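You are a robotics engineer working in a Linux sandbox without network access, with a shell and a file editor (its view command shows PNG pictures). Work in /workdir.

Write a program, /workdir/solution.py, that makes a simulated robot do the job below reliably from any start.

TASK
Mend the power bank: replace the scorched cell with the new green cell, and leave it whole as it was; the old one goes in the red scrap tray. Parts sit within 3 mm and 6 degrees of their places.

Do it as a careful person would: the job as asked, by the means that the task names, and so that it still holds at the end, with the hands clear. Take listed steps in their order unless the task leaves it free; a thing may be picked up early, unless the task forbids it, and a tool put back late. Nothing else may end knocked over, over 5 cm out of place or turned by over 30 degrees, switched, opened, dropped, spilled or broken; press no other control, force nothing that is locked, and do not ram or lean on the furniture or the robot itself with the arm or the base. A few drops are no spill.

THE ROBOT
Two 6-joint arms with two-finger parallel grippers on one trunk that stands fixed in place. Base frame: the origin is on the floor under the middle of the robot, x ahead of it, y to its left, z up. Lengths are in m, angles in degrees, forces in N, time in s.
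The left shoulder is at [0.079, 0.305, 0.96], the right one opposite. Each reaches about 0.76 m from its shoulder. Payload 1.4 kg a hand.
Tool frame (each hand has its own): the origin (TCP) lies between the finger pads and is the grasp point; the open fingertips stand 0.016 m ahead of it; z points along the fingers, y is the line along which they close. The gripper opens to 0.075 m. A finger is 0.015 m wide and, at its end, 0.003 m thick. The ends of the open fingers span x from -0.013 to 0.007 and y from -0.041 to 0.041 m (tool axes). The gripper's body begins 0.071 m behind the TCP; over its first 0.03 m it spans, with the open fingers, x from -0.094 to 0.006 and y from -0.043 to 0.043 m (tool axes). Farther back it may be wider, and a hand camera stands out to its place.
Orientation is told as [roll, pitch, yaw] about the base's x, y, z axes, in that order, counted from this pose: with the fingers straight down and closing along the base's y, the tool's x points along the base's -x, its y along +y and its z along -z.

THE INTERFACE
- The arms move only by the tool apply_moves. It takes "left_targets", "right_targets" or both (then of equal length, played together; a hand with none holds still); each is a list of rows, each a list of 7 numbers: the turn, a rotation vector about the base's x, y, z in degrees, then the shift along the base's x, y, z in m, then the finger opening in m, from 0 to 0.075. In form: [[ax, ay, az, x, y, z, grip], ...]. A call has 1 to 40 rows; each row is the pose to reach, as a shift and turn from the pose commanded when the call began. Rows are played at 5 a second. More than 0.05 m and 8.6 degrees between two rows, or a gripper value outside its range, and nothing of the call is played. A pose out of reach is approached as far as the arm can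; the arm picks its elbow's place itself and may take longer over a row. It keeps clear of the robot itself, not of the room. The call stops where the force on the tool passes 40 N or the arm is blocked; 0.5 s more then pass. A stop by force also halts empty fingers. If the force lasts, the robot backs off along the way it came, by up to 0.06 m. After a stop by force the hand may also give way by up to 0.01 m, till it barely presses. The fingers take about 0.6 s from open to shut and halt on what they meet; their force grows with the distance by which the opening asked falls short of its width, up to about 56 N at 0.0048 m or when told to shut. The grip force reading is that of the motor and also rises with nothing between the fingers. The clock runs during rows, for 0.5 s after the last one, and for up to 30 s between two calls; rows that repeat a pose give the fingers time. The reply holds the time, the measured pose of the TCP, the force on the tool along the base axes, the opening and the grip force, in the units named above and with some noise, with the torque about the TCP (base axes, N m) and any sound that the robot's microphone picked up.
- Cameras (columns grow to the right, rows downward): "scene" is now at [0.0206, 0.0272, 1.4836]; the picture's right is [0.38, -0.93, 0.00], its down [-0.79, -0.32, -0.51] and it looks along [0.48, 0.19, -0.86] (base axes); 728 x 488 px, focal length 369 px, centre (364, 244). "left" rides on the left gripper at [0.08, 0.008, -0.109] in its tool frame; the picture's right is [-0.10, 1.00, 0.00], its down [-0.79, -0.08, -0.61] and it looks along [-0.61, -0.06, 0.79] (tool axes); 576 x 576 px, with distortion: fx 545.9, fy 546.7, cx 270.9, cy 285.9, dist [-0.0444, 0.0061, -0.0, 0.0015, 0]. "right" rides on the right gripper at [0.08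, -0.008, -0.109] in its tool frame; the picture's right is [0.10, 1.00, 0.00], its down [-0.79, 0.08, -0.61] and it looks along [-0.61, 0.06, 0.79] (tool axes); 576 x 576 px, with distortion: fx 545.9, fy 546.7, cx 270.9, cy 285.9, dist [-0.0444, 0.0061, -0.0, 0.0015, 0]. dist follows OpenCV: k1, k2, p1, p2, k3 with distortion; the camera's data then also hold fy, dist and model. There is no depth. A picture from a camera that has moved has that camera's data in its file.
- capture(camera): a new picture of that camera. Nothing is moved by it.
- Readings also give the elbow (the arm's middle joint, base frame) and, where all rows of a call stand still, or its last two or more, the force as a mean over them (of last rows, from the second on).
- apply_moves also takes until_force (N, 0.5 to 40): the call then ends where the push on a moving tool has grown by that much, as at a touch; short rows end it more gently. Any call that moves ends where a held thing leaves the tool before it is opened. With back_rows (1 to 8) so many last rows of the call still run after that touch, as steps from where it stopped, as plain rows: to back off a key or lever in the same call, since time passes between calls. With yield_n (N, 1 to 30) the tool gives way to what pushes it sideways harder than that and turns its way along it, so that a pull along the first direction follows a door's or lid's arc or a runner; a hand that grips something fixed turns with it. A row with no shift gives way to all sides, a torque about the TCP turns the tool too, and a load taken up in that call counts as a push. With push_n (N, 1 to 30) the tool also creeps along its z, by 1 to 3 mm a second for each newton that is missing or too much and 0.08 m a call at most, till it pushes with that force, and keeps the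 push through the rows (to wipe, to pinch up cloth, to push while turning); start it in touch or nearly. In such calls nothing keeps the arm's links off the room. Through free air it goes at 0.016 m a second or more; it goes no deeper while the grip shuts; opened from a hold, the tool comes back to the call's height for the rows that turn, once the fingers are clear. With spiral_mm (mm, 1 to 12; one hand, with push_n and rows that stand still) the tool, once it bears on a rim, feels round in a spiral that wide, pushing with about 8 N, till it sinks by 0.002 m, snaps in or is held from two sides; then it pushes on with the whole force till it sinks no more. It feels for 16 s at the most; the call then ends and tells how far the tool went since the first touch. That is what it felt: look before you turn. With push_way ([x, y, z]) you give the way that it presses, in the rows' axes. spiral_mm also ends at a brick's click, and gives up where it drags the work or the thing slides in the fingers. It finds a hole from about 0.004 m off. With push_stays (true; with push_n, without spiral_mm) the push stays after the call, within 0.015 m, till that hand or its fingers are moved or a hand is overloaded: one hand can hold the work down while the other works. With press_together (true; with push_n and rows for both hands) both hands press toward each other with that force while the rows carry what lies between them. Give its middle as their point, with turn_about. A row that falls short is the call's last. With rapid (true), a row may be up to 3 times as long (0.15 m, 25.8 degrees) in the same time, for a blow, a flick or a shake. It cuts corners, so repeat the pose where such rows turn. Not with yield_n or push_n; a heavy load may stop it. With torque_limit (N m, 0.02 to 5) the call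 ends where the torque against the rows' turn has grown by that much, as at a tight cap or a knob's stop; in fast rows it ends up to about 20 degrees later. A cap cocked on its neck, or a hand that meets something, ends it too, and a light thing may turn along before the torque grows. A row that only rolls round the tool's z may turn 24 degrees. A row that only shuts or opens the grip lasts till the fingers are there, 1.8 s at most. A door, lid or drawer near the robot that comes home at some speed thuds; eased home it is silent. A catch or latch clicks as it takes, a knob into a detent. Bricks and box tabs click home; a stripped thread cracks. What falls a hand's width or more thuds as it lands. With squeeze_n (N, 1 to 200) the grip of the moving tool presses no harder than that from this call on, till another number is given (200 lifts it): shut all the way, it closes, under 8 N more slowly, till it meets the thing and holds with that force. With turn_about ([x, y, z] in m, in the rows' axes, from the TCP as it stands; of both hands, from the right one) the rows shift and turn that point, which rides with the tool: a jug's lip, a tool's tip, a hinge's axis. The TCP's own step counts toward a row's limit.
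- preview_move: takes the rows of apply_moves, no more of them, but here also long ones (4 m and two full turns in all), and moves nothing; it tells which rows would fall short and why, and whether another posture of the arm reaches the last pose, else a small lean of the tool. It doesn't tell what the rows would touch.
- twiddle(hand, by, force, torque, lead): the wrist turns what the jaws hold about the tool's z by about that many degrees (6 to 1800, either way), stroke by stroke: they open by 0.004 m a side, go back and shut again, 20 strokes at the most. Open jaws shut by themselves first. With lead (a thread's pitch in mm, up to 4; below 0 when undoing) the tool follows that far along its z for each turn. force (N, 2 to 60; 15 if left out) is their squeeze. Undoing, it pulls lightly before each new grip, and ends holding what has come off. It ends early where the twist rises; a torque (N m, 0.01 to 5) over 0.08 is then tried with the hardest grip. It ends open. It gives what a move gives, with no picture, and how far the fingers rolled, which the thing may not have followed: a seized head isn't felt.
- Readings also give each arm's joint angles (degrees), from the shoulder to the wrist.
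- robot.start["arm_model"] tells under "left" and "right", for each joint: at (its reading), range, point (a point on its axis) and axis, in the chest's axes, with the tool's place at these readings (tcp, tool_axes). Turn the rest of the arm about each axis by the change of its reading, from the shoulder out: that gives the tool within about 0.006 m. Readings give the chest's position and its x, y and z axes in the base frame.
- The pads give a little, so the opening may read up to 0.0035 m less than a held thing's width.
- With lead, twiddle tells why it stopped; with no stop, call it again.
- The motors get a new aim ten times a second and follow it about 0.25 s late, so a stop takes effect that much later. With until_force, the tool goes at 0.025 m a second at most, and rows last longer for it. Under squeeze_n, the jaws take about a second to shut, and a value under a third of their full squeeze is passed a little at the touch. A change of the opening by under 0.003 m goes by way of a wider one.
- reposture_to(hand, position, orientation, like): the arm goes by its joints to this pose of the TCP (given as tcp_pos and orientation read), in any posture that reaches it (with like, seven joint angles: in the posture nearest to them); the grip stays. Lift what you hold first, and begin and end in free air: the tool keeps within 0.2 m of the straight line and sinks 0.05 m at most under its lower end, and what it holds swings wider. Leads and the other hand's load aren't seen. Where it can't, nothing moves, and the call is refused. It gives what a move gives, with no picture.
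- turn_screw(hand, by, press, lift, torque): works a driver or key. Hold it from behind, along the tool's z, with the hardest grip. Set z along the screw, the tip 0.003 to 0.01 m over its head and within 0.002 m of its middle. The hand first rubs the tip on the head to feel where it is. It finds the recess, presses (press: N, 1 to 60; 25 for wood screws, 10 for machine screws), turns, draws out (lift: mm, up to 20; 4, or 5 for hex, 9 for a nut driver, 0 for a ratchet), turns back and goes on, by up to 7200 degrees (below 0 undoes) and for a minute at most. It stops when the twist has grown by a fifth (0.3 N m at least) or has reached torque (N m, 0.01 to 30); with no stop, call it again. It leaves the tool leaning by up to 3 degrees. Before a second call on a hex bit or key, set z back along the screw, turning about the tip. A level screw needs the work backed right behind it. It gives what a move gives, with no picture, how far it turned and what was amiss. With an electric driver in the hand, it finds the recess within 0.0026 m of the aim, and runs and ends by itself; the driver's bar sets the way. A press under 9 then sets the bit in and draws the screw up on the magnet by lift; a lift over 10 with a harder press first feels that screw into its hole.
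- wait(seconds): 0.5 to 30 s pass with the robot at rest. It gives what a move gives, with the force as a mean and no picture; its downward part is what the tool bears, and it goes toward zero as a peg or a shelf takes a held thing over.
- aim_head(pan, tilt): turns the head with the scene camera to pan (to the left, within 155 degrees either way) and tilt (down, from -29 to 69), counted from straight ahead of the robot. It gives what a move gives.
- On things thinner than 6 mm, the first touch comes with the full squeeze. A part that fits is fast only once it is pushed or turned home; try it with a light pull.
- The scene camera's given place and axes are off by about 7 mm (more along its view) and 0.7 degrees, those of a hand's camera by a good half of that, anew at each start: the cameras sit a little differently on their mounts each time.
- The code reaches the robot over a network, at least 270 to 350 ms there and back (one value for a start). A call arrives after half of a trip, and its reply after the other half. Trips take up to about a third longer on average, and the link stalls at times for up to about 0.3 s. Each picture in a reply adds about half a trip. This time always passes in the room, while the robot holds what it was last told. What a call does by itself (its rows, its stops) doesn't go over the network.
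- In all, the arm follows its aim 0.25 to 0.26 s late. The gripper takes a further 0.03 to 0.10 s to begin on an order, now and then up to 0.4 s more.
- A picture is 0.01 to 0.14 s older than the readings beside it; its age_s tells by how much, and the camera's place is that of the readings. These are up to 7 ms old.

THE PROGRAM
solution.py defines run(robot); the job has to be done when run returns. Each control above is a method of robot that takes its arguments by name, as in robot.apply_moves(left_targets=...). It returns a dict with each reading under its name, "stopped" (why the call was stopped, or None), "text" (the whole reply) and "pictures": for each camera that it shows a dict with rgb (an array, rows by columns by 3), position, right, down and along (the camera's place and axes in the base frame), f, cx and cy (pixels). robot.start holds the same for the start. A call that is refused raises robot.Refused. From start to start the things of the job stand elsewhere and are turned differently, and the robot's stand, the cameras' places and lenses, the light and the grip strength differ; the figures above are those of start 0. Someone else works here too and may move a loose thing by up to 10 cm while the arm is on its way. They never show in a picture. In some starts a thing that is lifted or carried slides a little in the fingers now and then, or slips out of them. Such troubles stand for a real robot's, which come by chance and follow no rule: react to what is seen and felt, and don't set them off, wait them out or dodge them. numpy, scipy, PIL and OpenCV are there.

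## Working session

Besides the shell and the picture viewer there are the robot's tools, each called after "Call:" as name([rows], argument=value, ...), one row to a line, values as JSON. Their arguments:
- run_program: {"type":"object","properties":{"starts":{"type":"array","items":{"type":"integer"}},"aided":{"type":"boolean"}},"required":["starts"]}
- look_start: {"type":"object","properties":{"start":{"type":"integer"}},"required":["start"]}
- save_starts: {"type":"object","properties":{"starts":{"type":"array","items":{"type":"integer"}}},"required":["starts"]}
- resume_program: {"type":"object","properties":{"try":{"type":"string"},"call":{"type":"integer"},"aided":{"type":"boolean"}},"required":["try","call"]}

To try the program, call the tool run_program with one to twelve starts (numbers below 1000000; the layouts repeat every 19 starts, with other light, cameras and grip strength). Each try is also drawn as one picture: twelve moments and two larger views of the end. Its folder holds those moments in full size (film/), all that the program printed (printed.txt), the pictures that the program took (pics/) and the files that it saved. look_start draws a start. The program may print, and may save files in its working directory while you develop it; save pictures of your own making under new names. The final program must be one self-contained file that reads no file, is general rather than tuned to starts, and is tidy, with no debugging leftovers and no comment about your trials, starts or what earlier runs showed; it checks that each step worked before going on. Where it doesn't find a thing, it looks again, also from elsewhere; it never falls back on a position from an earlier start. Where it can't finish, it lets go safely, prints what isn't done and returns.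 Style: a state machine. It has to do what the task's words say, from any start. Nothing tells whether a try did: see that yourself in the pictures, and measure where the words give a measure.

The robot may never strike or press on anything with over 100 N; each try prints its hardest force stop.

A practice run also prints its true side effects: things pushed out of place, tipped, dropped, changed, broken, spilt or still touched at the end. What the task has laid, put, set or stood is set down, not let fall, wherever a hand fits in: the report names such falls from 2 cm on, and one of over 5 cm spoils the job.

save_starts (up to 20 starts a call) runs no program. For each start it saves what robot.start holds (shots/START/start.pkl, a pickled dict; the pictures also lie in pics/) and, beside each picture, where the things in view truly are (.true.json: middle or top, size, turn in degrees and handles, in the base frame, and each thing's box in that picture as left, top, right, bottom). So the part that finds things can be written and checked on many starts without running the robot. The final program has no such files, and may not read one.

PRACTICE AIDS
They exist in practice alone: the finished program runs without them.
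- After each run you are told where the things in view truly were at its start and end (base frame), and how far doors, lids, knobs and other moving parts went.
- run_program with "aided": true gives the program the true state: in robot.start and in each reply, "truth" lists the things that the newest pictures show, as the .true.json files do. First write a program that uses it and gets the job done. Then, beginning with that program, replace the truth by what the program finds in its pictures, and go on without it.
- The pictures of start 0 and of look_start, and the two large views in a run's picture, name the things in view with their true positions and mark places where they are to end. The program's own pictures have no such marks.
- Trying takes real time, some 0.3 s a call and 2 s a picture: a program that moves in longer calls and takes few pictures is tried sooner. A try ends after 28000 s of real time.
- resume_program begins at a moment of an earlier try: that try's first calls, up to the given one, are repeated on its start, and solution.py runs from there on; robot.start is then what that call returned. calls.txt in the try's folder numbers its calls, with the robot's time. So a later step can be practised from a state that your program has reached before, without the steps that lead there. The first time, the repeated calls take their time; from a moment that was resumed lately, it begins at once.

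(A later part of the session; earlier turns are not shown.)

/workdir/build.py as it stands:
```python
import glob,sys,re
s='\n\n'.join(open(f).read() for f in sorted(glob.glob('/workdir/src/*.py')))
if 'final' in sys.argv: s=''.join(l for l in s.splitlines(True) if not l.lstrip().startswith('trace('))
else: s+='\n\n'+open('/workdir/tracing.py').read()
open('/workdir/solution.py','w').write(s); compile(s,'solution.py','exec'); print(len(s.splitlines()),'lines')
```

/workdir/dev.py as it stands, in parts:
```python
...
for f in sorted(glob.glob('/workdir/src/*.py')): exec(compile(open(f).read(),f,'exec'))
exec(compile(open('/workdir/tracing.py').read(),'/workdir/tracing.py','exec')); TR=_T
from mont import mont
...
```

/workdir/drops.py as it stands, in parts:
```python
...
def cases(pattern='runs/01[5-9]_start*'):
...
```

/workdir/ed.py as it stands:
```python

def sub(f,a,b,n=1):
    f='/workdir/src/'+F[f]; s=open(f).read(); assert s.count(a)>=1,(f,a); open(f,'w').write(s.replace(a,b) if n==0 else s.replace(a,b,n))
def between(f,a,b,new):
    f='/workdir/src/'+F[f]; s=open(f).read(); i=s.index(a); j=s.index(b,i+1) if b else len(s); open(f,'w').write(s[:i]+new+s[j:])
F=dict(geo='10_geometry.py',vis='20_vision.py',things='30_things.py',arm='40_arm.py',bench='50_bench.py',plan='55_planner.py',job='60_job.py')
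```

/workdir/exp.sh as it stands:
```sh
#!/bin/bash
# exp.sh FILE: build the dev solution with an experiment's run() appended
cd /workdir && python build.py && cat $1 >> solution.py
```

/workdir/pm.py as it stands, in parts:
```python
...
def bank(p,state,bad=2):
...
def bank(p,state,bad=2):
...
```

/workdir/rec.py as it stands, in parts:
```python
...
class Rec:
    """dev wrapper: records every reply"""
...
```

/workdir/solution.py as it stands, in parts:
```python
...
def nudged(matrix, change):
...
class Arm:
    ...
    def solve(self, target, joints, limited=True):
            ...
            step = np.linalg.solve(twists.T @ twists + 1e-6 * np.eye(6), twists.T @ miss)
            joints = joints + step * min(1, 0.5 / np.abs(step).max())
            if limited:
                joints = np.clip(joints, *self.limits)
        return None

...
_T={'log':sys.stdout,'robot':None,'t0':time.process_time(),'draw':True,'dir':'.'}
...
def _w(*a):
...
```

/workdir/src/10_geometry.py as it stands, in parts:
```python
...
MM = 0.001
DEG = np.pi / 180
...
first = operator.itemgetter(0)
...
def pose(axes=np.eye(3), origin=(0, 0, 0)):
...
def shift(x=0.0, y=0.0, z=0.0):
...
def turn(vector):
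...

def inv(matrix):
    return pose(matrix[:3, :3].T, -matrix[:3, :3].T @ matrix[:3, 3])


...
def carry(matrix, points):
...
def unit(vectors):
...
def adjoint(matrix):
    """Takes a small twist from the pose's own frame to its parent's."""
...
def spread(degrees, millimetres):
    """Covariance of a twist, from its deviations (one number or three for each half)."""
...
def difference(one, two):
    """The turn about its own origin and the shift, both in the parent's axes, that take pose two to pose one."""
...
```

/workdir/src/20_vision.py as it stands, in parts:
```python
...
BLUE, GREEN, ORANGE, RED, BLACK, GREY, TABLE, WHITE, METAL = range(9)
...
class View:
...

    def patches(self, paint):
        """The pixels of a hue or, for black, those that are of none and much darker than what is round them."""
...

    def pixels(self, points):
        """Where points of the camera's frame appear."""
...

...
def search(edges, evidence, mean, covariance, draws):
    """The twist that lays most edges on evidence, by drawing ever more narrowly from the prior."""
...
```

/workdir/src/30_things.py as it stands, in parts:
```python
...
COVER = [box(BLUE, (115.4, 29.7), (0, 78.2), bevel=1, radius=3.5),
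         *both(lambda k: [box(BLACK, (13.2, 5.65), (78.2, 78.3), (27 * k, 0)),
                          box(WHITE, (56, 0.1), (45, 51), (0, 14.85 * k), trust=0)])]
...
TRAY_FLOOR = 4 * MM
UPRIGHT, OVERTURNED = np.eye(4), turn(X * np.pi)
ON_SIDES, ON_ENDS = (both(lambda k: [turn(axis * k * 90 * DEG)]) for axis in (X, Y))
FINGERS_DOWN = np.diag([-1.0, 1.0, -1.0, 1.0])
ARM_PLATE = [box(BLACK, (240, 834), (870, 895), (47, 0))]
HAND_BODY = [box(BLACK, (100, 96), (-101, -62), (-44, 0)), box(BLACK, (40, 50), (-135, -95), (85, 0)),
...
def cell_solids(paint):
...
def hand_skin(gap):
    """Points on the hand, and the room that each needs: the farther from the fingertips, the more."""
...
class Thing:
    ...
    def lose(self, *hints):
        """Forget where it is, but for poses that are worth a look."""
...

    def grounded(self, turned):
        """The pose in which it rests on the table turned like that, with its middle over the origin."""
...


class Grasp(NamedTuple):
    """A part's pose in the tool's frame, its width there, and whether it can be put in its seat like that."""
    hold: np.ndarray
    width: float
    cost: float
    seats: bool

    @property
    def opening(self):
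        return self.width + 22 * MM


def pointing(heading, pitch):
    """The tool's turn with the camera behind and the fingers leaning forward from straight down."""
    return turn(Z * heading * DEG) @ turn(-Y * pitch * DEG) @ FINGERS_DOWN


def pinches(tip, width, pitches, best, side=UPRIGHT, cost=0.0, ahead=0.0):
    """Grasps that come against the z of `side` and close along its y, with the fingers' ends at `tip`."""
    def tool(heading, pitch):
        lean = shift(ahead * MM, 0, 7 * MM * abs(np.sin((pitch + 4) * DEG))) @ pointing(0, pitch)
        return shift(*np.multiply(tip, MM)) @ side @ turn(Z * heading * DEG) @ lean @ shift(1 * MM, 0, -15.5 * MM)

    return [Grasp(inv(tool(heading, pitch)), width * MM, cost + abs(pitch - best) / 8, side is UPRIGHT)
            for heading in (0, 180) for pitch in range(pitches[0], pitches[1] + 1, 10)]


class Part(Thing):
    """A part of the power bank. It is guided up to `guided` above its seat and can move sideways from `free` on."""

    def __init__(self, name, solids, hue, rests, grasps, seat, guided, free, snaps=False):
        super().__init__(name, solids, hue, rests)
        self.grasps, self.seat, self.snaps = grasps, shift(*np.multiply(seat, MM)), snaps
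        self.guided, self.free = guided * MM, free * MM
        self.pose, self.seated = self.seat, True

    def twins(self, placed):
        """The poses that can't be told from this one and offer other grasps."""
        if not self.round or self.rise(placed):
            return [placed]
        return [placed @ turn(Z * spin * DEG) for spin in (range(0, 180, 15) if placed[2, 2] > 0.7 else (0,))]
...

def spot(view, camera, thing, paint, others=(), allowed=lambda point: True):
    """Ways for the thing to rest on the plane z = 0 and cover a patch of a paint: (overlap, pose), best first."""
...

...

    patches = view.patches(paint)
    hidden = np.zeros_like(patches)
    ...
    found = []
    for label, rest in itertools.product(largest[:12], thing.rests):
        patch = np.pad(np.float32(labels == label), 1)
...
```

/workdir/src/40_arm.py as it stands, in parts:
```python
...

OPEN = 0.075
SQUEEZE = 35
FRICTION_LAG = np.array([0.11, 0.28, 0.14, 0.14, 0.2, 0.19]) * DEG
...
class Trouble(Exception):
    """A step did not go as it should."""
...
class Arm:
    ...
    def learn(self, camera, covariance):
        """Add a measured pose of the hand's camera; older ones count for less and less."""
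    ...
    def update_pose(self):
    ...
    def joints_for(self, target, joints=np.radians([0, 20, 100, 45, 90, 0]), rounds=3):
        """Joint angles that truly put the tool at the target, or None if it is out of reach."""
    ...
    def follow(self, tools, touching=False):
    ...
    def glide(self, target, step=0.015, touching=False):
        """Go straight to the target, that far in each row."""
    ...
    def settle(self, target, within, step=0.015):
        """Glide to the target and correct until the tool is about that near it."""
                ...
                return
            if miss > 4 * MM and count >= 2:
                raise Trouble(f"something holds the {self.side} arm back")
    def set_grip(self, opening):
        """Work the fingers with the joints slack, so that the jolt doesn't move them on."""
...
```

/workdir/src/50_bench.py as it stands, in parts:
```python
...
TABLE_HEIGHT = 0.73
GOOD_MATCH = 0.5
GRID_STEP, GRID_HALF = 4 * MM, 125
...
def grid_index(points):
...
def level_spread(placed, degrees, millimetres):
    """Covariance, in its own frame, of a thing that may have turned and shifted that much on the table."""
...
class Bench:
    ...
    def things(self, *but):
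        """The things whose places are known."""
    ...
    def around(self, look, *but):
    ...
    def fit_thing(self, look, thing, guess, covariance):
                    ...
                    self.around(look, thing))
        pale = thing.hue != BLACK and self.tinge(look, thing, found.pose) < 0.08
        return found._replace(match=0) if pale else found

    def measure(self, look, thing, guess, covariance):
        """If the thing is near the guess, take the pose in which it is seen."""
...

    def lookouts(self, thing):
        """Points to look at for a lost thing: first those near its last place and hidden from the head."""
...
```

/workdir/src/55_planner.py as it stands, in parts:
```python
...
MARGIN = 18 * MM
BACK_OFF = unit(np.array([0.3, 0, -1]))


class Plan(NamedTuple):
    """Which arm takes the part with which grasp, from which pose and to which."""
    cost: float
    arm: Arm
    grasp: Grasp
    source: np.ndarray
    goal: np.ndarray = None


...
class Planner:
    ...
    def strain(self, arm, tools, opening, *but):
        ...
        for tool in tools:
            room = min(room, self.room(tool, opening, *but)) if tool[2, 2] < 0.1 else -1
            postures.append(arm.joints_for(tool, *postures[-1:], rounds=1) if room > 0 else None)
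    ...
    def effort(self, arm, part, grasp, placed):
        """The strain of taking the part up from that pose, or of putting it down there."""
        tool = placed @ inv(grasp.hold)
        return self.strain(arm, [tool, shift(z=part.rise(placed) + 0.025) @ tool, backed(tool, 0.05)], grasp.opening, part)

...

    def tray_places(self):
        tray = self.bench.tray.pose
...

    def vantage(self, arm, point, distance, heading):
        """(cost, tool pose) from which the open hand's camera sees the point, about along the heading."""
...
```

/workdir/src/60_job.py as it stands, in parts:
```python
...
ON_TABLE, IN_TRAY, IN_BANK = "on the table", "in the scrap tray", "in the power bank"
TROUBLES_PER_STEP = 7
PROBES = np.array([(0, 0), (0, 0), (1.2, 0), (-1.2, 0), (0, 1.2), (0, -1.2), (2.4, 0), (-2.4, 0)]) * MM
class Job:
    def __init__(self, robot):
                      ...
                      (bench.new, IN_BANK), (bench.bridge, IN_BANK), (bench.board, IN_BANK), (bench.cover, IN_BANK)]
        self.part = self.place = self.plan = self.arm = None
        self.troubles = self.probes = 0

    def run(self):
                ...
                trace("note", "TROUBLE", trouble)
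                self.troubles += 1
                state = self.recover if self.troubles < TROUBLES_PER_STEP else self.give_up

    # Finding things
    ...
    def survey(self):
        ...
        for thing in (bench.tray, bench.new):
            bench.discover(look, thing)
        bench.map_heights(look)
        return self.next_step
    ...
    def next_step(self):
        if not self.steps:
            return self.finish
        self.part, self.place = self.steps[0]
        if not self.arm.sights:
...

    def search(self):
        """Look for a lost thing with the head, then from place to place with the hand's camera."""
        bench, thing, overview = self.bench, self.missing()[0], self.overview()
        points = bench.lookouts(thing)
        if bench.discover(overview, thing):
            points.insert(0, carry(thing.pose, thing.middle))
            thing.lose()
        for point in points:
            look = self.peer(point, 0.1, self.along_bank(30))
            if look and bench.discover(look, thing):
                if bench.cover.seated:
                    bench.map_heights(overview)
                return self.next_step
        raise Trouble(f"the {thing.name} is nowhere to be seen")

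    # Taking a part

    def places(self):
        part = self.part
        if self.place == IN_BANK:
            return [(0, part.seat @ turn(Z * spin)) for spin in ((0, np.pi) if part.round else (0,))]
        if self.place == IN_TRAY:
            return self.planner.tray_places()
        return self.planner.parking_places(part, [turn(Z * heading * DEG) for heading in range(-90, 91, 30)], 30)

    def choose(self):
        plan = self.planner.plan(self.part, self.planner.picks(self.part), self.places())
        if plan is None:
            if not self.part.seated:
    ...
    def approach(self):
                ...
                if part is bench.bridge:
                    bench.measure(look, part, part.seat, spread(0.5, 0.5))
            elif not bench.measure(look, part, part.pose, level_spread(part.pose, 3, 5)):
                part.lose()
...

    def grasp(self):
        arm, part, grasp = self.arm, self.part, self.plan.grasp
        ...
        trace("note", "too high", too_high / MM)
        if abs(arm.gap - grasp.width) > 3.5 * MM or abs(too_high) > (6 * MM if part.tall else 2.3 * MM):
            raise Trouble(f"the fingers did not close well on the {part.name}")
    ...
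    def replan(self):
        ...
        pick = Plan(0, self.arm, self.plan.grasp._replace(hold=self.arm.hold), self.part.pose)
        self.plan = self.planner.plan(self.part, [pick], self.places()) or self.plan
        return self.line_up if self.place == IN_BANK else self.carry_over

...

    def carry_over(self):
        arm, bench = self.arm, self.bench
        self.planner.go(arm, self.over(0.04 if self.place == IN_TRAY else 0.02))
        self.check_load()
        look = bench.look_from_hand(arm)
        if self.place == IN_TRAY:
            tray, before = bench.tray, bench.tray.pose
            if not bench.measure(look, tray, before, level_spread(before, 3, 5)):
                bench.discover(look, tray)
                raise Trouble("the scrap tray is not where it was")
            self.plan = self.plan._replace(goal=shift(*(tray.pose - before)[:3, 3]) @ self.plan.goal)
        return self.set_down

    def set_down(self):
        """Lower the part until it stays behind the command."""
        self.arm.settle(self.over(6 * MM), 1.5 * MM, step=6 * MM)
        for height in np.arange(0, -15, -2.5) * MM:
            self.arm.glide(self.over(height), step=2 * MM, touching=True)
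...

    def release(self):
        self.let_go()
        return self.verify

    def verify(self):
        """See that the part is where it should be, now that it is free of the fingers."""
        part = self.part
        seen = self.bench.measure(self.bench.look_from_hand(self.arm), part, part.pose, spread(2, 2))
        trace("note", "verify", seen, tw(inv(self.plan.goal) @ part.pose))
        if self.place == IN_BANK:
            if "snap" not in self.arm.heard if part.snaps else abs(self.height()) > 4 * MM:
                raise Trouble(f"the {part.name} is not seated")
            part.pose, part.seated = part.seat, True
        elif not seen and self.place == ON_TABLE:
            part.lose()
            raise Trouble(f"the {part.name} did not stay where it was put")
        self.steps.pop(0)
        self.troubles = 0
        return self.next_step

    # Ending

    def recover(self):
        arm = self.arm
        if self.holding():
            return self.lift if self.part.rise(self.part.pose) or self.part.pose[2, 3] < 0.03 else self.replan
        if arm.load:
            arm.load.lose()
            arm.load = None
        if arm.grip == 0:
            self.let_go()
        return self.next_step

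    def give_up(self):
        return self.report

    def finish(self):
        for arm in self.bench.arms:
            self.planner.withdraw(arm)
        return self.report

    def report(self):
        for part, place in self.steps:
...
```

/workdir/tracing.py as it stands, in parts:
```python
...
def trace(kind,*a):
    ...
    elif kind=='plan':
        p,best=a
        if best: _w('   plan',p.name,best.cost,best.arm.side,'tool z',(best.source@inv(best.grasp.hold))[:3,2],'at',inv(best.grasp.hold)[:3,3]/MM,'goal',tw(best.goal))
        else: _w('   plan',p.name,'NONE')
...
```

```bash
cd /workdir && cat > /tmp/p3.py <<'EOF'
from ed import *
sub('geo','''def inv(matrix):''','''def turn_about(point, vector):
    return shift(*point) @ turn(vector) @ shift(*-point)


def inv(matrix):''')
sub('arm','if miss > 4 * MM and count >= 2:','if miss > 6 * MM and count >= 2:')
sub('arm','OPEN = 0.075\n','')
sub('things','FINGERS_DOWN =','OPEN = 0.075\nFINGERS_DOWN =')
between('things','class Grasp(','def spot(','''class Grasp(NamedTuple):
    """A part's pose in the tool's frame, its width there, and whether it can leave and enter its seat like that."""
    hold: np.ndarray
    width: float
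    cost: float
    seats: bool
    slack: float = 22 * MM

    @property
    def opening(self):
        return min(self.width + self.slack, OPEN)


class Shove(NamedTuple):
    """Moving a part that stays on the table: the tool's poses and the part's last one, seen from its first."""
    way: list
    outcome: np.ndarray
    opening: float
    cost: float
    pinching: bool = False

    @property
    def hold(self):
        return inv(self.way[0])

    def seen_from(self, frame):
        return self._replace(way=inv(frame) @ self.way, outcome=inv(frame) @ self.outcome @ frame)


def pointing(heading, pitch):
    """The tool's turn with the camera behind and the fingers leaning forward from straight down."""
    return turn(Z * heading * DEG) @ turn(-Y * pitch * DEG) @ FINGERS_DOWN


def pinches(tip, width, pitches, best, side=UPRIGHT, cost=0.0, ahead=0.0):
    """Grasps that come against the z of `side` and close along its y, with the fingers' ends at `tip`."""
    def tool(heading, pitch):
        lean = shift(ahead * MM, 0, 7 * MM * abs(np.sin((pitch + 4) * DEG))) @ pointing(0, pitch)
        return shift(*np.multiply(tip, MM)) @ side @ turn(Z * heading * DEG) @ lean @ shift(1 * MM, 0, -15.5 * MM)

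    return [Grasp(inv(tool(heading, pitch)), width * MM, cost + abs(pitch - best) / 8, side is UPRIGHT and -30 < pitch < 40)
            for heading in (0, 180) for pitch in pitches]


def scoops():
    """One finger reaches into the cover that lies on a face, and raises its rim until it stands on its top."""
    rim, hinge = np.array([0, 12.65, 0]) * MM, np.array([0, -14.85, 78.2]) * MM
    for lean in (30, 40):
        side = turn(-X * (90 + lean) * DEG)
        for grasp in pinches(rim / MM - carry(side, (0, 34.5, 18)), 0, (-10, 10, 30), 10, side, (40 - lean) / 4):
            way = [shift(*carry(turn_about(hinge, X * tilt * DEG), rim) - rim)
                   @ turn_about(rim, X * max(tilt + lean - 95, 0) * DEG) @ inv(grasp.hold) for tilt in range(0, 88, 3)]
            yield Shove(way, turn_about(hinge, X * 90 * DEG), OPEN, grasp.cost)


def topples():
    """A fingertip tips a strip that stands on its edge back onto its underside."""
    side, hinge = turn(-X * 90 * DEG), np.array([0, -10.8, 0]) * MM
    for grasp in pinches((0, 5, 20), 0, (-20, 0, 20), 0, side):
        way = [shift(z=-push * MM) @ inv(grasp.hold) for push in range(0, 22, 2)]
        yield Shove(way, turn_about(hinge, -X * 90 * DEG), 4 * MM, grasp.cost)


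def somersaults(thickness):
    """The fingers lead one end of an overturned strip over the other, which they keep pressed on the table."""
    end, hinge = np.array([44, 0, 4]) * MM, np.array([-54, 0, 4.5]) * MM
    for grasp in pinches((44, 0, 7), 21.4, (-28, 28), 0, OVERTURNED):
        if grasp.hold[2, 0] < 0:
            way = [shift(*carry(turn_about(hinge, Y * tilt * DEG), end) - end)
                   @ shift(z=np.interp(tilt, (0, 50, 75, 135, 176), (0, thickness - 7, thickness + 2, thickness, 0)) * MM)
                   @ turn_about(end, Y * min(tilt, 56) * DEG) @ inv(grasp.hold) for tilt in range(0, 178, 3)]
            yield Shove(way, turn_about(hinge, Y * np.pi), grasp.opening, grasp.cost, pinching=True)


def pushes(part, placed):
    """For each side of the part and some distances, the ways for the fingertips to push it along the table."""
    length = placed[:, 2 if part.round or abs(placed[2, 0]) > 0.7 else 0]
    for quarter, distance in itertools.product(range(4), (0.03, 0.07, 0.12, 0.17)):
        frame = turn(-Z * (np.arctan2(length[1], length[0]) + quarter * 90 * DEG)) @ placed
        low, high = (bound(carry(frame, part.skin), axis=0) for bound in (np.min, np.max))
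        gap, ways = 6 * MM + 0.3 * high[2], []
        for heading, pitch in itertools.product((0, 90, 180, 270), (-20, 0, 20, 35)):
            opening = 4 * MM if heading % 180 else (high[1] - low[1]) / 2
            hand = carry(pointing(heading, pitch), hand_skin(round(opening / MM))[0])
            lift = 3 * MM - hand[:, 2].min()
            touch = shift(low[0] - hand[hand[:, 2] + lift < high[2], 0].max(), (low[1] + high[1]) / 2, lift)
            way = [shift(x) @ touch @ pointing(heading, pitch)
                   for x in np.r_[-gap:distance:6 * MM, distance, distance - gap]]
            cost = 5 + 10 * distance + 5 * bool(heading % 180) + abs(pitch - (20 if heading == 0 else 0)) / 10
            ways.append(Shove(way, shift(distance), opening, cost).seen_from(frame))
        yield ways


class Part(Thing):
    """A part of the power bank. It is guided up to `guided` above its seat and can move sideways from `free` on."""

    def __init__(self, name, solids, hue, rests, grasps, turnovers, seat, guided, free, snaps=False):
        super().__init__(name, solids, hue, (UPRIGHT, OVERTURNED, *rests))
        self.grasps, self.seat, self.snaps = grasps, shift(*np.multiply(seat, MM)), snaps
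        self.turnovers = [shove.seen_from(turn(Z * spin)) for shove in turnovers for spin in (0, np.pi)]
        self.guided, self.free = guided * MM, free * MM
        self.pose, self.seated = self.seat, True

    def twins(self, placed):
        """The poses that can't be told from this one and offer other grasps."""
        if not self.round:
            return [placed]
        if abs(placed[2, 2]) < 0.7:
            return [placed @ turn(Z * np.arctan2(placed[2, 1], placed[2, 0]))]
        square = placed @ turn(Z * np.arctan2(placed[0, 1], placed[0, 0]))
        return [square @ turn(Z * spin * DEG) for spin in ([0] if self.rise(placed) else range(0, 360, 15))]

    def rise(self, placed):
        """How far it has to be lifted from this pose to get free of the bank."""
        offset = placed[:3, 3] - self.seat[:3, 3]
        return max(self.free - offset[2], 0) if np.linalg.norm(offset[:2]) < 0.012 else 0


def cover():
    grasps = (pinches((0, 0, 50), 29.7, range(-55, 56, 10), 15)
              + pinches((0, 0, 28), 29.7, (-55, -45, -35, -10, 15, 35, 45, 55), 15, OVERTURNED))
    return Part("cover", COVER, BLUE, ON_SIDES + ON_ENDS, grasps, scoops(), (0, 0, 38), guided=66, free=74, snaps=True)


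def strip(name, solids, hue, level, snaps):
    """A flat part that slides down the two posts."""
    grasps = [grasp for x in (0, -22, 22, -40, 40)
              for grasp in pinches((x, 0, 3), 21.4, range(-25, 46, 10), 5, cost=abs(x) / 5)]
    grasps = [grasp._replace(seats=grasp.seats and grasp.cost < 8) for grasp in grasps]
    turnovers = [*topples(), *somersaults(max(solid.corners[:, 2].max() for solid in solids) / MM)]
    return Part(name, solids, hue, ON_SIDES, grasps, turnovers, (0, 0, level), 102.2 - level, 102.2 - level, snaps)


def cell(name, paint, socket):
    flank, grasps = turn(Y * 90 * DEG), []
    for pitch in (5, 15, 25, 35):
        grasps += pinches((0, 0, 46 + pitch / 15), 17.5, [pitch], 15, ahead=pitch / 10 - 1.5)
    for height in (14, 32, 51):
        grasps += pinches((-5.5, 0, height), 17.5, (-35, -15, 10, 35), 10, flank, 3 + abs(height - 32) / 20)
    grasps += pinches((-5.5, 0, 32.6), 65, (-15, 10), 10, flank @ turn(Z * 90 * DEG), 6)
    return Part(name, cell_solids(paint), paint, ON_ENDS, grasps, [], (socket, 0, 20.6), guided=24.6, free=80)


''')
sub('things','def spot(view, camera, thing, paint, others=(), allowed=lambda point: True):','def spot(view, camera, thing, paint, rests=(UPRIGHT,), others=(), allowed=lambda point: True):')
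sub('things','itertools.product(largest[:12], thing.rests)','itertools.product(largest[:12], rests)')
# --- bench
sub('bench','GOOD_MATCH = 0.5','GOOD_MATCH, SURE_MATCH = 0.5, 0.7')
between('bench','    def measure(','    def lookouts','''    def measure(self, look, thing, covariance, least=GOOD_MATCH):
        """If the thing is about where it is thought to be, take the pose in which it is seen."""
        found = self.fit_thing(look, thing, thing.pose, covariance)
        trace("measure", self, thing, look, thing.pose, found, found.match > least)
        if found.match > least:
            thing.pose = look.camera @ found.pose
        return found.match > least

    def sighting(self, look, thing, guess, covariance):
        """Fit a lost thing near the guess: (how likely it is to be there, its pose, the fit)."""
        found = self.fit_thing(look, thing, guess, covariance)
        placed, before = look.camera @ found.pose, thing.last_pose
        spin = np.arctan2(*before[:3, 0] @ placed[:3, 1::-1])
        placed = placed @ turn(Z * (spin if thing.round else np.round(spin / np.pi) * np.pi))
        pixels, paints = self.showing(look, thing, found.pose)
        painted = np.any([look.view.patches[paint][pixels] for paint in thing.painted], axis=0)
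        score = (found.match * found.support / (found.support + 2) + 0.5 * self.markings(look, thing, found.pose)
                 + 0.4 * painted.sum() / (len(paints) + 10)
                 + 0.1 * placed[2, :3] @ before[2, :3] - np.linalg.norm((placed - before)[:2, 3]))
        return score, placed, found

    def askew_sighting(self, look, thing, placed):
        """The same for a thing that may lean or lie on something, and so be nearer than it seems."""
        change = adjoint(shift(*thing.middle))
        for share in (1, 0.3):
            nearer = np.r_[0, 0, 0, 0.08 * (inv(placed) @ look.camera)[:3, 3]]
            score, placed, found = self.sighting(
                look, thing, placed, share * (change @ spread(7, 2) @ change.T + np.outer(nearer, nearer)))
        return score - 0.15 - (carry(placed, thing.skin)[:, 2].min() < -5 * MM), placed, found

    def discover(self, look, thing, tumbled=True):
        """Look for the thing anywhere on the table: upright, or any way up if it may have tumbled."""
        def allowed(point):
            return self.table[grid_index(point)] or tumbled and np.linalg.norm(point - thing.last_pose[:2, 3]) < 0.2

        paints, rests, guesses = (thing.painted, thing.rests, thing.hints[:]) if tumbled else ([thing.hue], [UPRIGHT], [])
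        for paint in paints:
            spots = spot(look.view, look.camera, thing, paint, rests, self.around(look, thing), allowed)
            guesses += [placed for _, placed in spots[:2 + len(rests)]]
        sightings = sorted((self.sighting(look, thing, guess, level_spread(guess, 8, 4)) for guess in guesses), key=first)
        if tumbled:
            sightings += [self.askew_sighting(look, thing, placed) for _, placed, _ in sightings[-3:]]
        sightings = [(score, placed, found) for score, placed, found in sightings if min(score, found.match) > GOOD_MATCH]
        trace("sightings", self, thing, look, sightings)
        if sightings:
            thing.pose = max(sightings, key=first)[1]
        return bool(sightings)

    def track(self, look, thing):
        """Whether the thing is still about where it was. Its pose becomes the one seen, if any."""
        before, ends = thing.pose, [thing.low, thing.high]
        if self.measure(look, thing, level_spread(before, 3, 5), SURE_MATCH):
            return True
        thing.lose()
        return self.discover(look, thing) and np.abs(carry(thing.pose, ends) - carry(before, ends)).max() < 0.015

    def notice_moves(self, look):
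        """Follow loose things that are no longer seen where they were, but somewhere else."""
        for thing in self.things(self.vise, self.rack, self.plate, self.old, *(arm.load for arm in self.arms)):
            before = thing.last_pose = thing.pose
            moved_away = (before[2, 3] < 0.01 and not self.measure(look, thing, level_spread(before, 2, 3))
                          and self.discover(look, thing, tumbled=False)
                          and 0.015 < np.linalg.norm((thing.pose - before)[:3, 3]) < 0.13)
            trace("note", "MOVED " + thing.name) if moved_away else None
            if not moved_away:
                thing.pose = before

    def in_tray(self, thing):
        return np.all(np.abs(carry(inv(self.tray.pose) @ thing.pose, thing.middle)) < self.tray.high + 0.02 * Z)

''')
between('vis','    def patches(self, paint):','    def pixels(','''    @functools.cached_property
    def patches(self):
        """The pixels of each hue and, for black, those that are of none and much darker than what is round them."""
        red = cv2.GaussianBlur(self.rgb[..., 0], (0, 0), 0.8)
        ground = cv2.medianBlur(np.uint8(red), 2 * int(self.focal[0] / 5) + 1)
        dark = (red < 0.62 * ground) & (self.like[..., [BLUE, GREEN, RED]].max(axis=2) < 0.5)
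        return [*np.moveaxis(self.like > 0.4, -1, 0), dark]

''')
sub('things','patches = view.patches(paint)','patches = view.patches[paint].copy()')
# --- planner
sub('plan','''    """Which arm takes the part with which grasp, from which pose and to which."""
    cost: float
    arm: Arm
    grasp: Grasp
    source: np.ndarray
    goal: np.ndarray = None
''','''    """Which arm moves the part by which grasp or shove, from which pose and to which."""
    cost: float
    arm: Arm
    grasp: object
    source: np.ndarray
    goal: np.ndarray = None
    stopover: bool = False
''')
sub('plan','''        tool = placed @ inv(grasp.hold)
        return self.strain(arm, [tool, shift(z=part.rise(placed) + 0.025) @ tool, backed(tool, 0.05)], grasp.opening, part)''','''        tool, rise = placed @ inv(grasp.hold), part.rise(placed)
        if rise and not grasp.seats or tool[2, 2] > -0.4:
            return np.inf
        return self.strain(arm, [tool, shift(z=rise + 0.025) @ tool, backed(tool, 0.05)], grasp.opening, part)''')
sub('plan','room = min(room, self.room(tool, opening, *but)) if tool[2, 2] < 0.1 else -1','room = min(room, self.room(tool, opening, *but))')
between('plan','    def tray_places(','    def vantage(','''    def tray_places(self, part):
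        tray, places = self.bench.tray, []
        for x, y, heading in itertools.product((0, -0.025, 0.025), (0, -0.018, 0.018), range(0, 360, 20)):
            for cost, rest in ((0, UPRIGHT), (6, ON_ENDS[0])):
                placed = tray.pose @ shift(x, y, TRAY_FLOOR) @ part.grounded(turn(Z * heading * DEG) @ rest)
                if tray.distance(carry(shift(z=0.01) @ placed, part.skin)).min() > 8 * MM:
                    places.append((cost + 40 * abs(x) + 80 * abs(y), placed))
        return places

    def picks(self, part, placed):
        """The ways to take the part up from that pose; where room is short, with the fingers barely open."""
        picks = []
        for slack, risk in ((22 * MM, 0), (8 * MM, 5)):
            if all(pick.cost > 12 for pick in picks):
                for arm, grasp, source in itertools.product(self.bench.arms, part.grasps, part.twins(placed)):
                    grasp = grasp._replace(slack=slack)
                    cost = grasp.cost + risk + 3 * (not arm.sights) + self.effort(arm, part, grasp, source)
                    picks += [Plan(cost, arm, grasp, source)] if cost < np.inf else []
        return picks

    def plan(self, part, picks, places):
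        """The cheapest way from one of the picks to one of the (cost, pose) places, or None."""
        best, least = None, np.inf
        for pick in sorted(picks, key=first):
            for place_cost, goal in sorted(places, key=first):
                if pick.cost + place_cost >= least:
                    break
                cost = pick.cost + place_cost + 0.7 * np.linalg.norm(difference(goal, pick.source)[:3])
                if cost < least:
                    cost += self.effort(pick.arm, part, pick.grasp, goal)
                    if cost < least:
                        best, least = pick._replace(cost=cost, goal=goal), cost
        trace("plan", part, best)
        return best

    def stopovers(self, part, places):
        """(cost, pose) of places on the table from which new grasps take the part on to one of the places."""
        hands, known = list(itertools.product(self.bench.arms, part.grasps)), {}

        def efforts(placed):
            key = tuple(placed.round(4).flat)
            if key not in known:
                known[key] = np.array([self.effort(arm, part, grasp, placed) for arm, grasp in hands])
            return known[key]

        stops = self.parking_places(part, [turn(Z * yaw * DEG) @ rest for rest in part.rests for yaw in range(0, 360, 30)], 4)
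        arriving = np.array([efforts(placed) for _, placed in stops])
        leaving = np.array([cost + np.min([efforts(twin) for twin in part.twins(placed)], axis=0) for cost, placed in stops])
        leaving += [8 + grasp.cost + 3 * (not arm.sights) for arm, grasp in hands]
        onward = np.full(len(hands), np.inf)
        for cost, placed in sorted(places, key=first)[:60]:
            onward = np.minimum(onward, cost + efforts(placed))
        for _ in range(4):
            costs = (leaving + onward).min(axis=1)
            onward = np.minimum(onward, (arriving + costs[:, None]).min(axis=0))
        return [(cost, placed) for cost, (_, placed) in zip(costs, stops)]

    def shoves(self, part, placed, shoves):
        """Plans for those of the shoves that leave the part on the table and don't run it into anything."""
        bench, plans = self.bench, []
        for shove in shoves:
            goal = placed @ shove.outcome
            rooms = [bench.clearance(points, part).min()
                     for points in np.linspace(carry(placed, part.skin), carry(goal, part.skin), 6)]
            if min(rooms) > min(rooms[0], 6 * MM) - 1 * MM and bench.bare[grid_index(carry(goal, part.middle))]:
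                tools = placed @ shove.way[np.linspace(0, len(shove.way) - 2, 5).astype(int)]
                tools = [backed(tools[0], 0.05), *tools, backed(tools[-1], 0.05)]
                plans += [Plan(shove.cost + 3 * (not arm.sights) + self.strain(arm, tools, shove.opening, part),
                               arm, shove, placed, goal) for arm in bench.arms]
        return [plan for plan in plans if plan.cost < np.inf]

    def shove(self, part):
        """The plan to turn the part over, or to push it toward a place where it can be turned over or taken up."""
        queue, best = [(0, part.pose, None)], (np.inf, None)
        for _ in range(40):
            if not queue or queue[0][0] >= best[0]:
                break
            cost, placed, start = queue.pop(0)
            turnovers = [shove for shove in part.turnovers if abs((placed @ shove.outcome)[2, 2]) > 0.99]
            for plan in self.shoves(part, placed, turnovers) + (self.picks(part, placed) if start else []):
                best = min(best, (cost + plan.cost, start or plan), key=first)
            if cost + 10 < best[0]:
                for ways in pushes(part, placed):
                    queue += [(cost + plan.cost, plan.goal, start or plan)
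                              for plan in sorted(self.shoves(part, placed, ways), key=first)[:1]]
                queue.sort(key=first)
        trace("plan", part, best[1], best[0])
        return best[1]

''')
s=open('tracing.py').read()
s=s.replace("p,best=a\n","p,best=a[:2]\n").replace("'goal',tw(best.goal))","'goal',_up(best.goal),tw(best.goal).round(),*a[2:])")
open('tracing.py','w').write(s)
EOF
PYTHONPATH=. python /tmp/p3.py
cat > t11.py <<'EOF'
# plan recoveries for the dropped parts
from drops import *
import dev,time
from dev import _up
done=set()
def show(pl,t):
    if not pl: return 'NONE'
    T=pl.source@inv(pl.grasp.hold); 
    return '%s %s c%.0f lean%.0f -> %s %s'%(type(pl.grasp).__name__,pl.arm.side[0],pl.cost,np.arccos(-T[2,2])/DEG,_up(pl.goal),(carry(pl.goal,t.middle)[:2]/MM).round())
for b,look,t,e in cases():
    if sys.argv[1] not in t.name or e['cam']=='scene' or e['id'][:6] in done or not b.discover(look,t): continue
    done.add(e['id'][:6]); P=Planner(b)
    for a in b.arms: a.base=b.plate.pose; a.update_pose()
    a=[a for a in b.arms if a.side==e['cam']][0]; a.learn(a.pose@a.mount,spread(1,1))
    print(e['id'],_up(t.pose),(carry(t.pose,t.middle)[:2]/MM).round(),end=': '); t0=time.time(); stops=None
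    for leg in range(7):
        places=P.tray_places(t) if t is b.old else P.parking_places(t,[turn(Z*h*DEG) for h in range(-90,91,30)],30)
        picks=P.picks(t,t.pose); pl=P.plan(t,picks,places); final=bool(pl)
        if picks and not pl: stops=stops or P.stopovers(t,places); pl=P.plan(t,picks,stops)
        pl=pl or P.shove(t)
        print(show(pl,t),end=' | ')
        if final or not pl: break
        t.pose=pl.goal
    print('%.0fs'%(time.time()-t0),flush=True)
EOF
export OMP_NUM_THREADS=1 OPENBLAS_NUM_THREADS=1; (timeout 560 python t11.py cover > /tmp/a.txt 2>&1 & (for k in bridge cell board; do timeout 180 python t11.py $k; done) > /tmp/b.txt 2>&1; wait); cat /tmp/a.txt /tmp/b.txt | sed 's/  */ /g; s/\.//g'
```

```text
015/57/27 -y0 [ -43 -119]: Shove l c10 lean20 -> -y0 [ -73 -123] | Shove l c17 lean35 -> -y0 [ -69 -153] | Shove l c11 lean31 -> -z0 [ -76 -100] | Grasp l c34 lean15 -> -z0 [ -32 -156] | Grasp l c26 lean45 -> -x0 [ -40 -148] | Grasp l c12 lean35 -> +z0 [268 80] | 142s
015/58/30 -y0 [-146 -85]: Shove l c3 lean41 -> -z0 [-139 -32] | Grasp l c41 lean35 -> -x0 [ -92 -140] | Grasp r c11 lean45 -> +z0 [ 220 -152] | 102s
015/59/32 -y0 [ 79 -81]: NONE | 5s
015/60/31 +z0 [ 32 -115]: Grasp r c1 lean15 -> +z0 [ -28 -132] | 1s
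015/62/28 +y0 [ 62 -154]: Shove l c6 lean31 -> -z0 [ 82 -203] | Grasp r c25 lean35 -> +x0 [ 120 -148] | Grasp r c12 lean35 -> +z0 [ 0 -132] | 112s
015/65/28 -y0 [ 78 -82]: Shove l c17 lean0 -> -y0 [ 38 -139] | Shove l c3 lean32 -> -z0 [ 69 -95] | Grasp l c28 lean35 -> +x0 [ 60 -148] | Grasp l c10 lean35 -> +z0 [-200 84] | 110s
015/69/29 -y0 [-58 -99]: NONE | 5s
015/57/96 -y16 [-174 32]: Grasp l c21 lean10 -> +x0 [-198 -78] | 1s
015/58/97 -x4 [ 47 -149]: NONE | 4s
015/59/99 +y5 [-126 -80]: Grasp l c33 lean10 -> +x0 [-201 -80] | 1s
015/60/98 -y3 [-110 -53]: Grasp l c28 lean35 -> +x0 [-202 -78] | 1s
015/62/117 -y4 [-120 -35]: Grasp l c27 lean35 -> +x0 [-199 -78] | 1s
015/65/91 +y8 [-121 -79]: Grasp l c32 lean10 -> +x0 [-201 -80] | 1s
015/69/93 -x10 [-109 -40]: NONE | 2s
015/71/96 +z0 [-165 -58]: Grasp r c1 lean25 -> +z0 [-199 -79] | 7s
015/72/96 -y0 [-263 35]: Shove l c21 lean20 -> -y0 [-197 13] | Grasp r c23 lean35 -> +x0 [-200 -80] | 15s
015/57/49 +z0 [-118 51]: Grasp l c4 lean15 -> +z0 [-172 72] | 2s
015/58/50 +z0 [173 28]: Grasp r c2 lean5 -> +z0 [200 32] | 2s
015/59/53 +z0 [ -44 -125]: Grasp l c1 lean5 -> +z0 [ -44 -128] | 3s
015/60/55 +z0 [146 26]: Grasp r c3 lean15 -> +z0 [196 32] | 2s
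015/62/51 +z0 [-38 -87]: Grasp r c2 lean5 -> +z0 [ -84 -188] | 3s
015/65/48 +z0 [ -30 -103]: Grasp l c3 lean5 -> +z0 [ -40 -124] | 2s
015/69/51 +z0 [ 71 -123]: Grasp l c1 lean5 -> +z0 [ 88 -152] | 3s
015/71/50 +y0 [108 66]: Shove r c4 lean20 -> +z0 [125 74] | Grasp r c3 lean15 -> +z0 [204 64] | 3s
015/72/51 +z0 [159 18]: Grasp r c2 lean5 -> +z0 [196 24] | 2s
```

```bash
cd /workdir && cat > /tmp/p4.py <<'EOF'
from ed import *
sub('things','''        gap, ways = 6 * MM + 0.3 * high[2], []
''','''        ways = []
''')
sub('things','''            lift = 3 * MM - hand[:, 2].min()
''','''            lift, back = 3 * MM - hand[:, 2].min(), carry(pointing(heading, pitch), BACK_OFF)
            gap = 4 * MM + high[2] * max(back[0] / back[2], 0)
''')
sub('plan','BACK_OFF = unit(np.array([0.3, 0, -1]))\n','')
sub('things','ARM_PLATE =','BACK_OFF = unit(np.array([0.3, 0, -1]))\nARM_PLATE =')
sub('bench','guesses += [placed for _, placed in spots[:2 + len(rests)]]','guesses += [shift(z=TRAY_FLOOR * self.in_tray(thing, placed)) @ placed for _, placed in spots[:2 + len(rests)]]')
between('bench','    def in_tray(','    def lookouts','''    def in_tray(self, thing, placed):
        tray = self.tray
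        return tray in self.things(thing) and np.all(np.abs(carry(inv(tray.pose) @ placed, thing.middle))[:2] < tray.high[:2])

''')
sub('bench','self.tinge(look, thing, found.pose) < 0.08','self.tinge(look, thing, found.pose) < 0.04')
# --- job
sub('job','TROUBLES_PER_STEP = 7','TRIES_PER_STEP = 12')
sub('job','''        self.part = self.place = self.plan = self.arm = None
        self.troubles = self.probes = 0
''','''        self.part = self.place = self.plan = self.arm = self.stopovers = None
        self.tries = self.probes = 0
        self.given_up = False
''')
sub('job','''                self.troubles += 1
                state = self.recover if self.troubles < TROUBLES_PER_STEP else self.give_up
''','''                state = self.report if state == self.leave else self.recover
''')
sub('job','bench.discover(look, thing)\n        bench.map_heights(look)','bench.discover(look, thing, tumbled=False)\n        bench.map_heights(look)')
sub('job','''        if not self.steps:
            return self.finish
''','''        if not self.steps or self.given_up:
            return self.leave
''')
between('job','    def search(self):','    # Taking a part','''    def search(self):
        """Look for a lost thing with the head, then from place to place with the hand's camera."""
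        bench, thing, overview = self.bench, self.missing()[0], self.overview()
        views = [(point, self.along_bank(swing)) for swing in (30, -40) for point in bench.lookouts(thing)]
        if bench.discover(overview, thing, tumbled=bool(thing.hints)):
            point, heading = carry(thing.pose, thing.middle), thing.heading(thing.pose) / DEG
            views[:0] = [(point, [heading + swing, heading + swing + 180]) for swing in (20, 90)]
            if self.planner.vantage(self.arm, point, 0.1, heading)[1] is None:
                return self.next_step
            thing.pose, thing.hints = None, [*thing.hints, thing.pose]
        for point, headings in views:
            look = self.peer(point, 0.1, headings)
            if look and bench.discover(look, thing, tumbled=bool(thing.hints)):
                if bench.cover.seated:
                    bench.map_heights(overview)
                return self.next_step
        print(f"The {thing.name} is nowhere to be seen.")
        return self.leave

''')
sub('job','self.planner.tray_places()','self.planner.tray_places(part)')
between('job','    def choose(self):','        if plan is None:','''    def route(self, picks):
        """The plan that takes the part to its place or, if one grasp can't do that, to a stopover on the table."""
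        planner, places = self.planner, self.places()
        plan = planner.plan(self.part, picks, places)
        if plan or not picks:
            return plan
        self.stopovers = self.stopovers or planner.stopovers(self.part, places)
        plan = planner.plan(self.part, picks, self.stopovers)
        return plan and plan._replace(stopover=True)

    def choose(self):
        plan = self.route(self.planner.picks(self.part, self.part.pose)) or self.planner.shove(self.part)
''')
sub('job','bench.measure(look, part, part.seat, spread(0.5, 0.5))','bench.measure(look, part, spread(0.5, 0.5))')
between('job','            elif not bench.measure(look, part, part.pose','    def grasp(self):','''            elif not bench.track(look, part):
                arm.glide(backed(arm.pose, 0.05))
                raise Trouble(f"the {part.name} is not where it was")
            arm.settle(backed(self.grasp_pose(), distance), 0.8 * MM + distance / 10, step=0.008)
        return self.shove if isinstance(self.plan.grasp, Shove) else self.grasp

    def shove(self):
        part, shove = self.part, self.plan.grasp
        if shove.pinching:
            self.arm.set_grip(0)
        self.arm.follow(part.pose @ shove.way, touching=True)
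        part.pose = part.pose @ shove.outcome
        self.let_go()
        return self.look_again

    def look_again(self):
        """After a move that only prepares the step, find the part afresh."""
        self.planner.withdraw(self.arm)
        self.part.lose()
        return self.recover

''')
sub('job','(6 * MM if part.tall else 2.3 * MM)','(6 * MM if arm.pose[2, 3] > 0.04 and part.tall else 2.3 * MM)')
sub('job','self.plan = self.planner.plan(self.part, [pick], self.places()) or self.plan\n        return self.line_up if self.place == IN_BANK else self.carry_over',
 'self.plan = self.route([pick]) or self.plan\n        return self.line_up if self.part.rise(self.plan.goal) else self.carry_over')
between('job','    def carry_over(self):','    def set_down','''    def carry_over(self):
        arm, bench = self.arm, self.bench
        tray, before = bench.tray, bench.tray.pose
        into_tray = bench.in_tray(self.part, self.plan.goal)
        self.planner.go(arm, self.over(0.04 if into_tray else 0.02))
        self.check_load()
        look = bench.look_from_hand(arm)
        if into_tray:
            if not bench.track(look, tray):
                if tray.pose is None:
                    tray.pose = before
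                    self.planner.withdraw(arm)
                raise Trouble("the scrap tray is not where it was")
            self.plan = self.plan._replace(goal=shift(*(tray.pose - before)[:3, 3]) @ self.plan.goal)
        return self.set_down

''')
between('job','    def release(self):','    def report(self):','''    def release(self):
        self.let_go()
        return self.look_again if self.plan.stopover or self.given_up else self.verify

    def verify(self):
        """See that the part is where it should be, now that it is free of the fingers."""
        part, bench = self.part, self.bench
        look = bench.look_from_hand(self.arm)
        if self.place == IN_BANK:
            bench.measure(look, part, spread(2, 2))
            trace("note", "verify", tw(inv(self.plan.goal) @ part.pose))
            if "snap" not in self.arm.heard if part.snaps else abs(self.height()) > 4 * MM:
                raise Trouble(f"the {part.name} is not seated")
            part.pose, part.seated = part.seat, True
        else:
            stayed = bench.track(look, part)
            if not (stayed if self.place == ON_TABLE else part.pose is not None and bench.in_tray(part, part.pose)):
                raise Trouble(f"the {part.name} did not stay where it was put")
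        self.steps.pop(0)
        self.tries, self.stopovers = 0, None
        return self.next_step

    # When a step isn't done yet, and ending

    def recover(self):
        """Go on from how things stand; after too many tries, only to put down what is in the hand."""
        arm, part = self.arm, self.part
        self.tries += 1
        if self.tries > TRIES_PER_STEP + 3:
            return self.leave
        if self.tries > TRIES_PER_STEP:
            self.given_up, self.place = True, ON_TABLE
        if self.holding():
            return self.lift if part.rise(part.pose) or carry(part.pose, part.skin)[:, 2].min() < 0.01 else self.replan
        if arm.load:
            arm.load, part.pose = None, self.bench.landing(part)
            part.lose(part.seat)
        if arm.grip == 0:
            self.let_go()
        return self.next_step

    def leave(self):
        if self.arm.grip == 0:
            self.let_go()
        for arm in self.bench.arms:
            self.planner.withdraw(arm)
        return self.report

''')
sub('bench','    def lookouts(','''    def landing(self, part):
        """Where the part would first meet something if it fell straight down."""
        placed, points = part.pose, carry(part.pose, part.skin)
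        while min(points[:, 2].min(), self.clearance(points, part).min()) > 1 * MM:
            placed, points = shift(z=-2 * MM) @ placed, points - 2 * MM * Z
        return placed

    def lookouts(''')
sub('things','''    length = placed[:, 2 if part.round or abs(placed[2, 0]) > 0.7 else 0]
''','')
sub('things','(np.arctan2(length[1], length[0]) + quarter','(part.heading(placed) + quarter')
sub('things','''    def grounded(self, turned):''','''    def heading(self, placed):
        """The direction on the table of its longer side."""
        side = placed[:, 2 if self.round or abs(placed[2, 0]) > 0.7 else 0]
        return np.arctan2(side[1], side[0])

    def grounded(self, turned):''')
EOF
PYTHONPATH=. python /tmp/p4.py; python build.py
export OMP_NUM_THREADS=1 OPENBLAS_NUM_THREADS=1; python - <<'EOF'
from drops import *
import cProfile,pstats
for b,look,t,e in cases('runs/015_start57'):
    if e['id']!='015/57/72': continue
    b.discover(look,t); P=Planner(b)
    for a in b.arms: a.base=b.plate.pose; a.update_pose()
    print(len(hand_skin(40)[0]),len(t.turnovers))
    for s in t.turnovers:
        g=t.pose@s.outcome
        if abs(g[2,2])>.9:
            print(g[2,2],g[:3,3],b.bare[grid_index(g[:3,3])],b.clearance(carry(g,t.skin),t).min(),np.array([P.room(t.pose@w,s.opening,t) for w in s.way[::14]])/MM,[[int(a.joints_for(t.pose@w) is not None) for w in s.way[::14]] for a in b.arms])
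    pr=cProfile.Profile(); pr.enable(); P.picks(b.new,b.new.pose); pr.disable(); pstats.Stats(pr).sort_stats('cumtime').print_stats('src',10)
EOF
```

```text
1816 lines
1888 16
0.9999802608101166 [-0.01 -0.19 -0.  ] True 0.019242068379012336 [13.88 26.9  55.43  4.05  8.56] [[0, 1, 1, 1, 1], [0, 0, 0, 0, 0]]
0.9999802608101166 [ 0.2  -0.14  0.  ] True 0.058598676708921535 [-15.93  30.75  49.79  87.2   35.96] [[0, 0, 0, 0, 0], [0, 0, 0, 0, 0]]
0.9999802608101166 [-0.01 -0.19 -0.  ] True 0.019242068379012336 [ 18.48  29.44  55.34  16.33 -16.86] [[0, 0, 0, 0, 0], [0, 0, 0, 0, 0]]
0.9999802608101166 [ 0.2  -0.14  0.  ] True 0.058598676708921535 [ 3.64 33.18 49.66 83.94 32.7 ] [[1, 1, 0, 0, 0], [1, 0, 0, 0, 0]]
         3086138 function calls in 7.931 seconds

   Ordered by: cumulative time
   List reduced from 126 to 25 due to restriction <'src'>
   List reduced from 25 to 10 due to restriction <10>

   ncalls  tottime  percall  cumtime  percall filename:lineno(function)
        1    0.010    0.010    7.931    7.931 /workdir/src/55_planner.py:76(picks)
     1728    0.014    0.000    7.909    0.005 /workdir/src/55_planner.py:44(effort)
      672    0.013    0.000    7.833    0.012 /workdir/src/55_planner.py:33(strain)
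      658    0.005    0.000    4.796    0.007 /workdir/src/40_arm.py:131(joints_for)
      658    0.238    0.000    4.749    0.007 /workdir/src/40_arm.py:63(solve)
      926    0.038    0.000    3.021    0.003 /workdir/src/55_planner.py:27(room)
      926    0.065    0.000    2.935    0.003 /workdir/src/50_bench.py:301(clearance)
    10186    0.116    0.000    2.718    0.000 /workdir/src/30_things.py:107(distance)
     8530    0.669    0.000    2.670    0.000 /workdir/src/40_arm.py:51(forward)
    20372    0.560    0.000    2.121    0.000 /workdir/src/30_things.py:83(box_distance)
```

```bash
cd /workdir && cat > /tmp/p5.py <<'EOF'
from ed import *
sub('things','''    grasps = [grasp for x in (0, -22, 22, -40, 40)
              for grasp in pinches((x, 0, 3), 21.4, range(-25, 46, 10), 5, cost=abs(x) / 5)]
    grasps = [grasp._replace(seats=grasp.seats and grasp.cost < 8) for grasp in grasps]
''','''    grasps = []
    for x in (0, -22, 22, -40, 40):
        grasps += [grasp._replace(seats=grasp.seats and abs(x) < 30)
                   for grasp in pinches((x, 0, 3), 21.4, range(-25, 46, 10), 5, cost=abs(x) / 5)]
        grasps += pinches((x, 0, 6), 21.4, (-20, 5, 30), 5, OVERTURNED, abs(x) / 5)
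    for side in ON_SIDES:
        grasps += pinches((0, 0, 5), 10.5, (-20, 5, 30), 5, side)
''')
sub('plan','''        for _ in range(4):
            costs = (leaving + onward).min(axis=1)
''','''        costs = [min((30 + cost + plan.cost for plan in self.turnovers(part, placed)), default=np.inf)
                 if ways.min() < np.inf else np.inf for (cost, placed), ways in zip(stops, arriving)]
        for _ in range(4):
            costs = np.minimum(costs, (leaving + onward).min(axis=1))
''')
between('plan','    def shove(self, part):','    def vantage','''    def turnovers(self, part, placed):
        return self.shoves(part, placed, [shove for shove in part.turnovers if abs((placed @ shove.outcome)[2, 2]) > 0.99
                                          and (placed @ shove.way[0])[2, 2] < 0])

    def push(self, part):
        """The first of the pushes that get the part to where it can be turned over or taken up, or None."""
        queue, best = [(0, part.pose, None)], (np.inf, None)
        for _ in range(25):
            if not queue or queue[0][0] >= best[0]:
                break
            cost, placed, start = queue.pop(0)
            for plan in self.turnovers(part, placed) + self.picks(part, placed) if start else []:
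                best = min(best, (cost + plan.cost, start), key=first)
            if cost + 10 < best[0]:
                for ways in pushes(part, placed):
                    queue += [(cost + plan.cost, plan.goal, start or plan)
                              for plan in sorted(self.shoves(part, placed, ways), key=first)[:1]]
                queue.sort(key=first)
        return best[1]

''')
sub('plan','''        trace("plan", part, best)\n''','')
sub('job','''        plan = self.route(self.planner.picks(self.part, self.part.pose)) or self.planner.shove(self.part)
''','''        planner, part = self.planner, self.part
        plan = (min(planner.turnovers(part, part.pose), key=first, default=None)
                or self.route(planner.picks(part, part.pose)) or planner.push(part))
        trace("plan", part, plan)
''')
sub('job','''or self.plan
''','''or self.plan
        trace("plan", self.part, self.plan)
''')
sub('arm','''            joints = joints + step * min(1, 0.5 / np.abs(step).max())
            if limited:
                joints = np.clip(joints, *self.limits)
''','''            before, joints = joints, joints + step * min(1, 0.5 / np.abs(step).max())
            if limited:
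                joints = np.clip(joints, *self.limits)
                if np.abs(joints - before).max() < 0.05 * min(np.abs(step).max(), 0.5):
                    break
''')
EOF
PYTHONPATH=. python /tmp/p5.py
cat > e4.py <<'EOF'

class DropJob(Job):
    """drops the part of given steps once, part of the way to its goal"""
    def maybe(self,h):
        a,p,g=self.arm,self.part,self.rng; k=self.total-len(self.steps)
        if k not in self.drops: return
        self.drops.remove(k)
        way=difference(self.over(h),a.pose); s=g.uniform(*self.span); s=1-s if self.place==IN_BANK else s; way*=s
        if way[5]<0: way[5]*=g.uniform(0,.8)
        else: way[5]/=s**.5
        way[:2]+=g.normal(0,5,2)*DEG
        try: self.planner.go(a,nudged(a.pose,way))
        except Trouble: way[:2]=0; self.planner.go(a,nudged(a.pose,way))
        _w('DROP',p.name,(carry(p.pose,p.middle)/MM).round()); a.set_grip(.06); a.set_grip(0)
    def carry_over(self): self.maybe(.03); return super().carry_over()
    def line_up(self): self.maybe(self.part.free+.02); return super().line_up()
def run(robot):
    robot=Rec(robot); _T['robot']=robot; _T['log']=open('log.txt','w')
    j=DropJob(robot); j.rng=g=np.random.default_rng(int(robot.start['pictures']['scene']['rgb'].sum()))
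    j.drops,j.total,j.span=SETUP(g); j.steps=j.steps[:j.total]
    import contextlib,io,traceback
    try:
        with contextlib.redirect_stdout(_T['log']): j.run()
        print('left',len(j.steps))
    except Exception: traceback.print_exc(file=_T['log']); _T['log'].flush(); print('CRASH')
EOF
./exp.sh e4.py; echo 'SETUP=lambda g:([0],1,(.45,1))' >> solution.py
cat > sm.sh <<'EOF'
#!/bin/bash
# short story of runs: sm.sh PREFIX [regex]
for d in runs/$1*; do echo "# ${d#runs/} $(grep '==' $d/log.txt | tail -1 | awk '{print $1, "cpu",$NF}') $(grep ' mv ' $d/log.txt | tail -1 | awk '{print "t",$6}')"; grep -E "${2:-DROP|TROUBLE|Error|MOVED|Not done|nowhere}" $d/log.txt | sed 's/tool z.*goal/->/; s/  */ /g; s/\[ /[/g; s/\. / /g; s/\.\]/]/g' | cut -c1-${3:-170}; done
EOF
chmod +x sm.sh
```

```text
1829 lines
```

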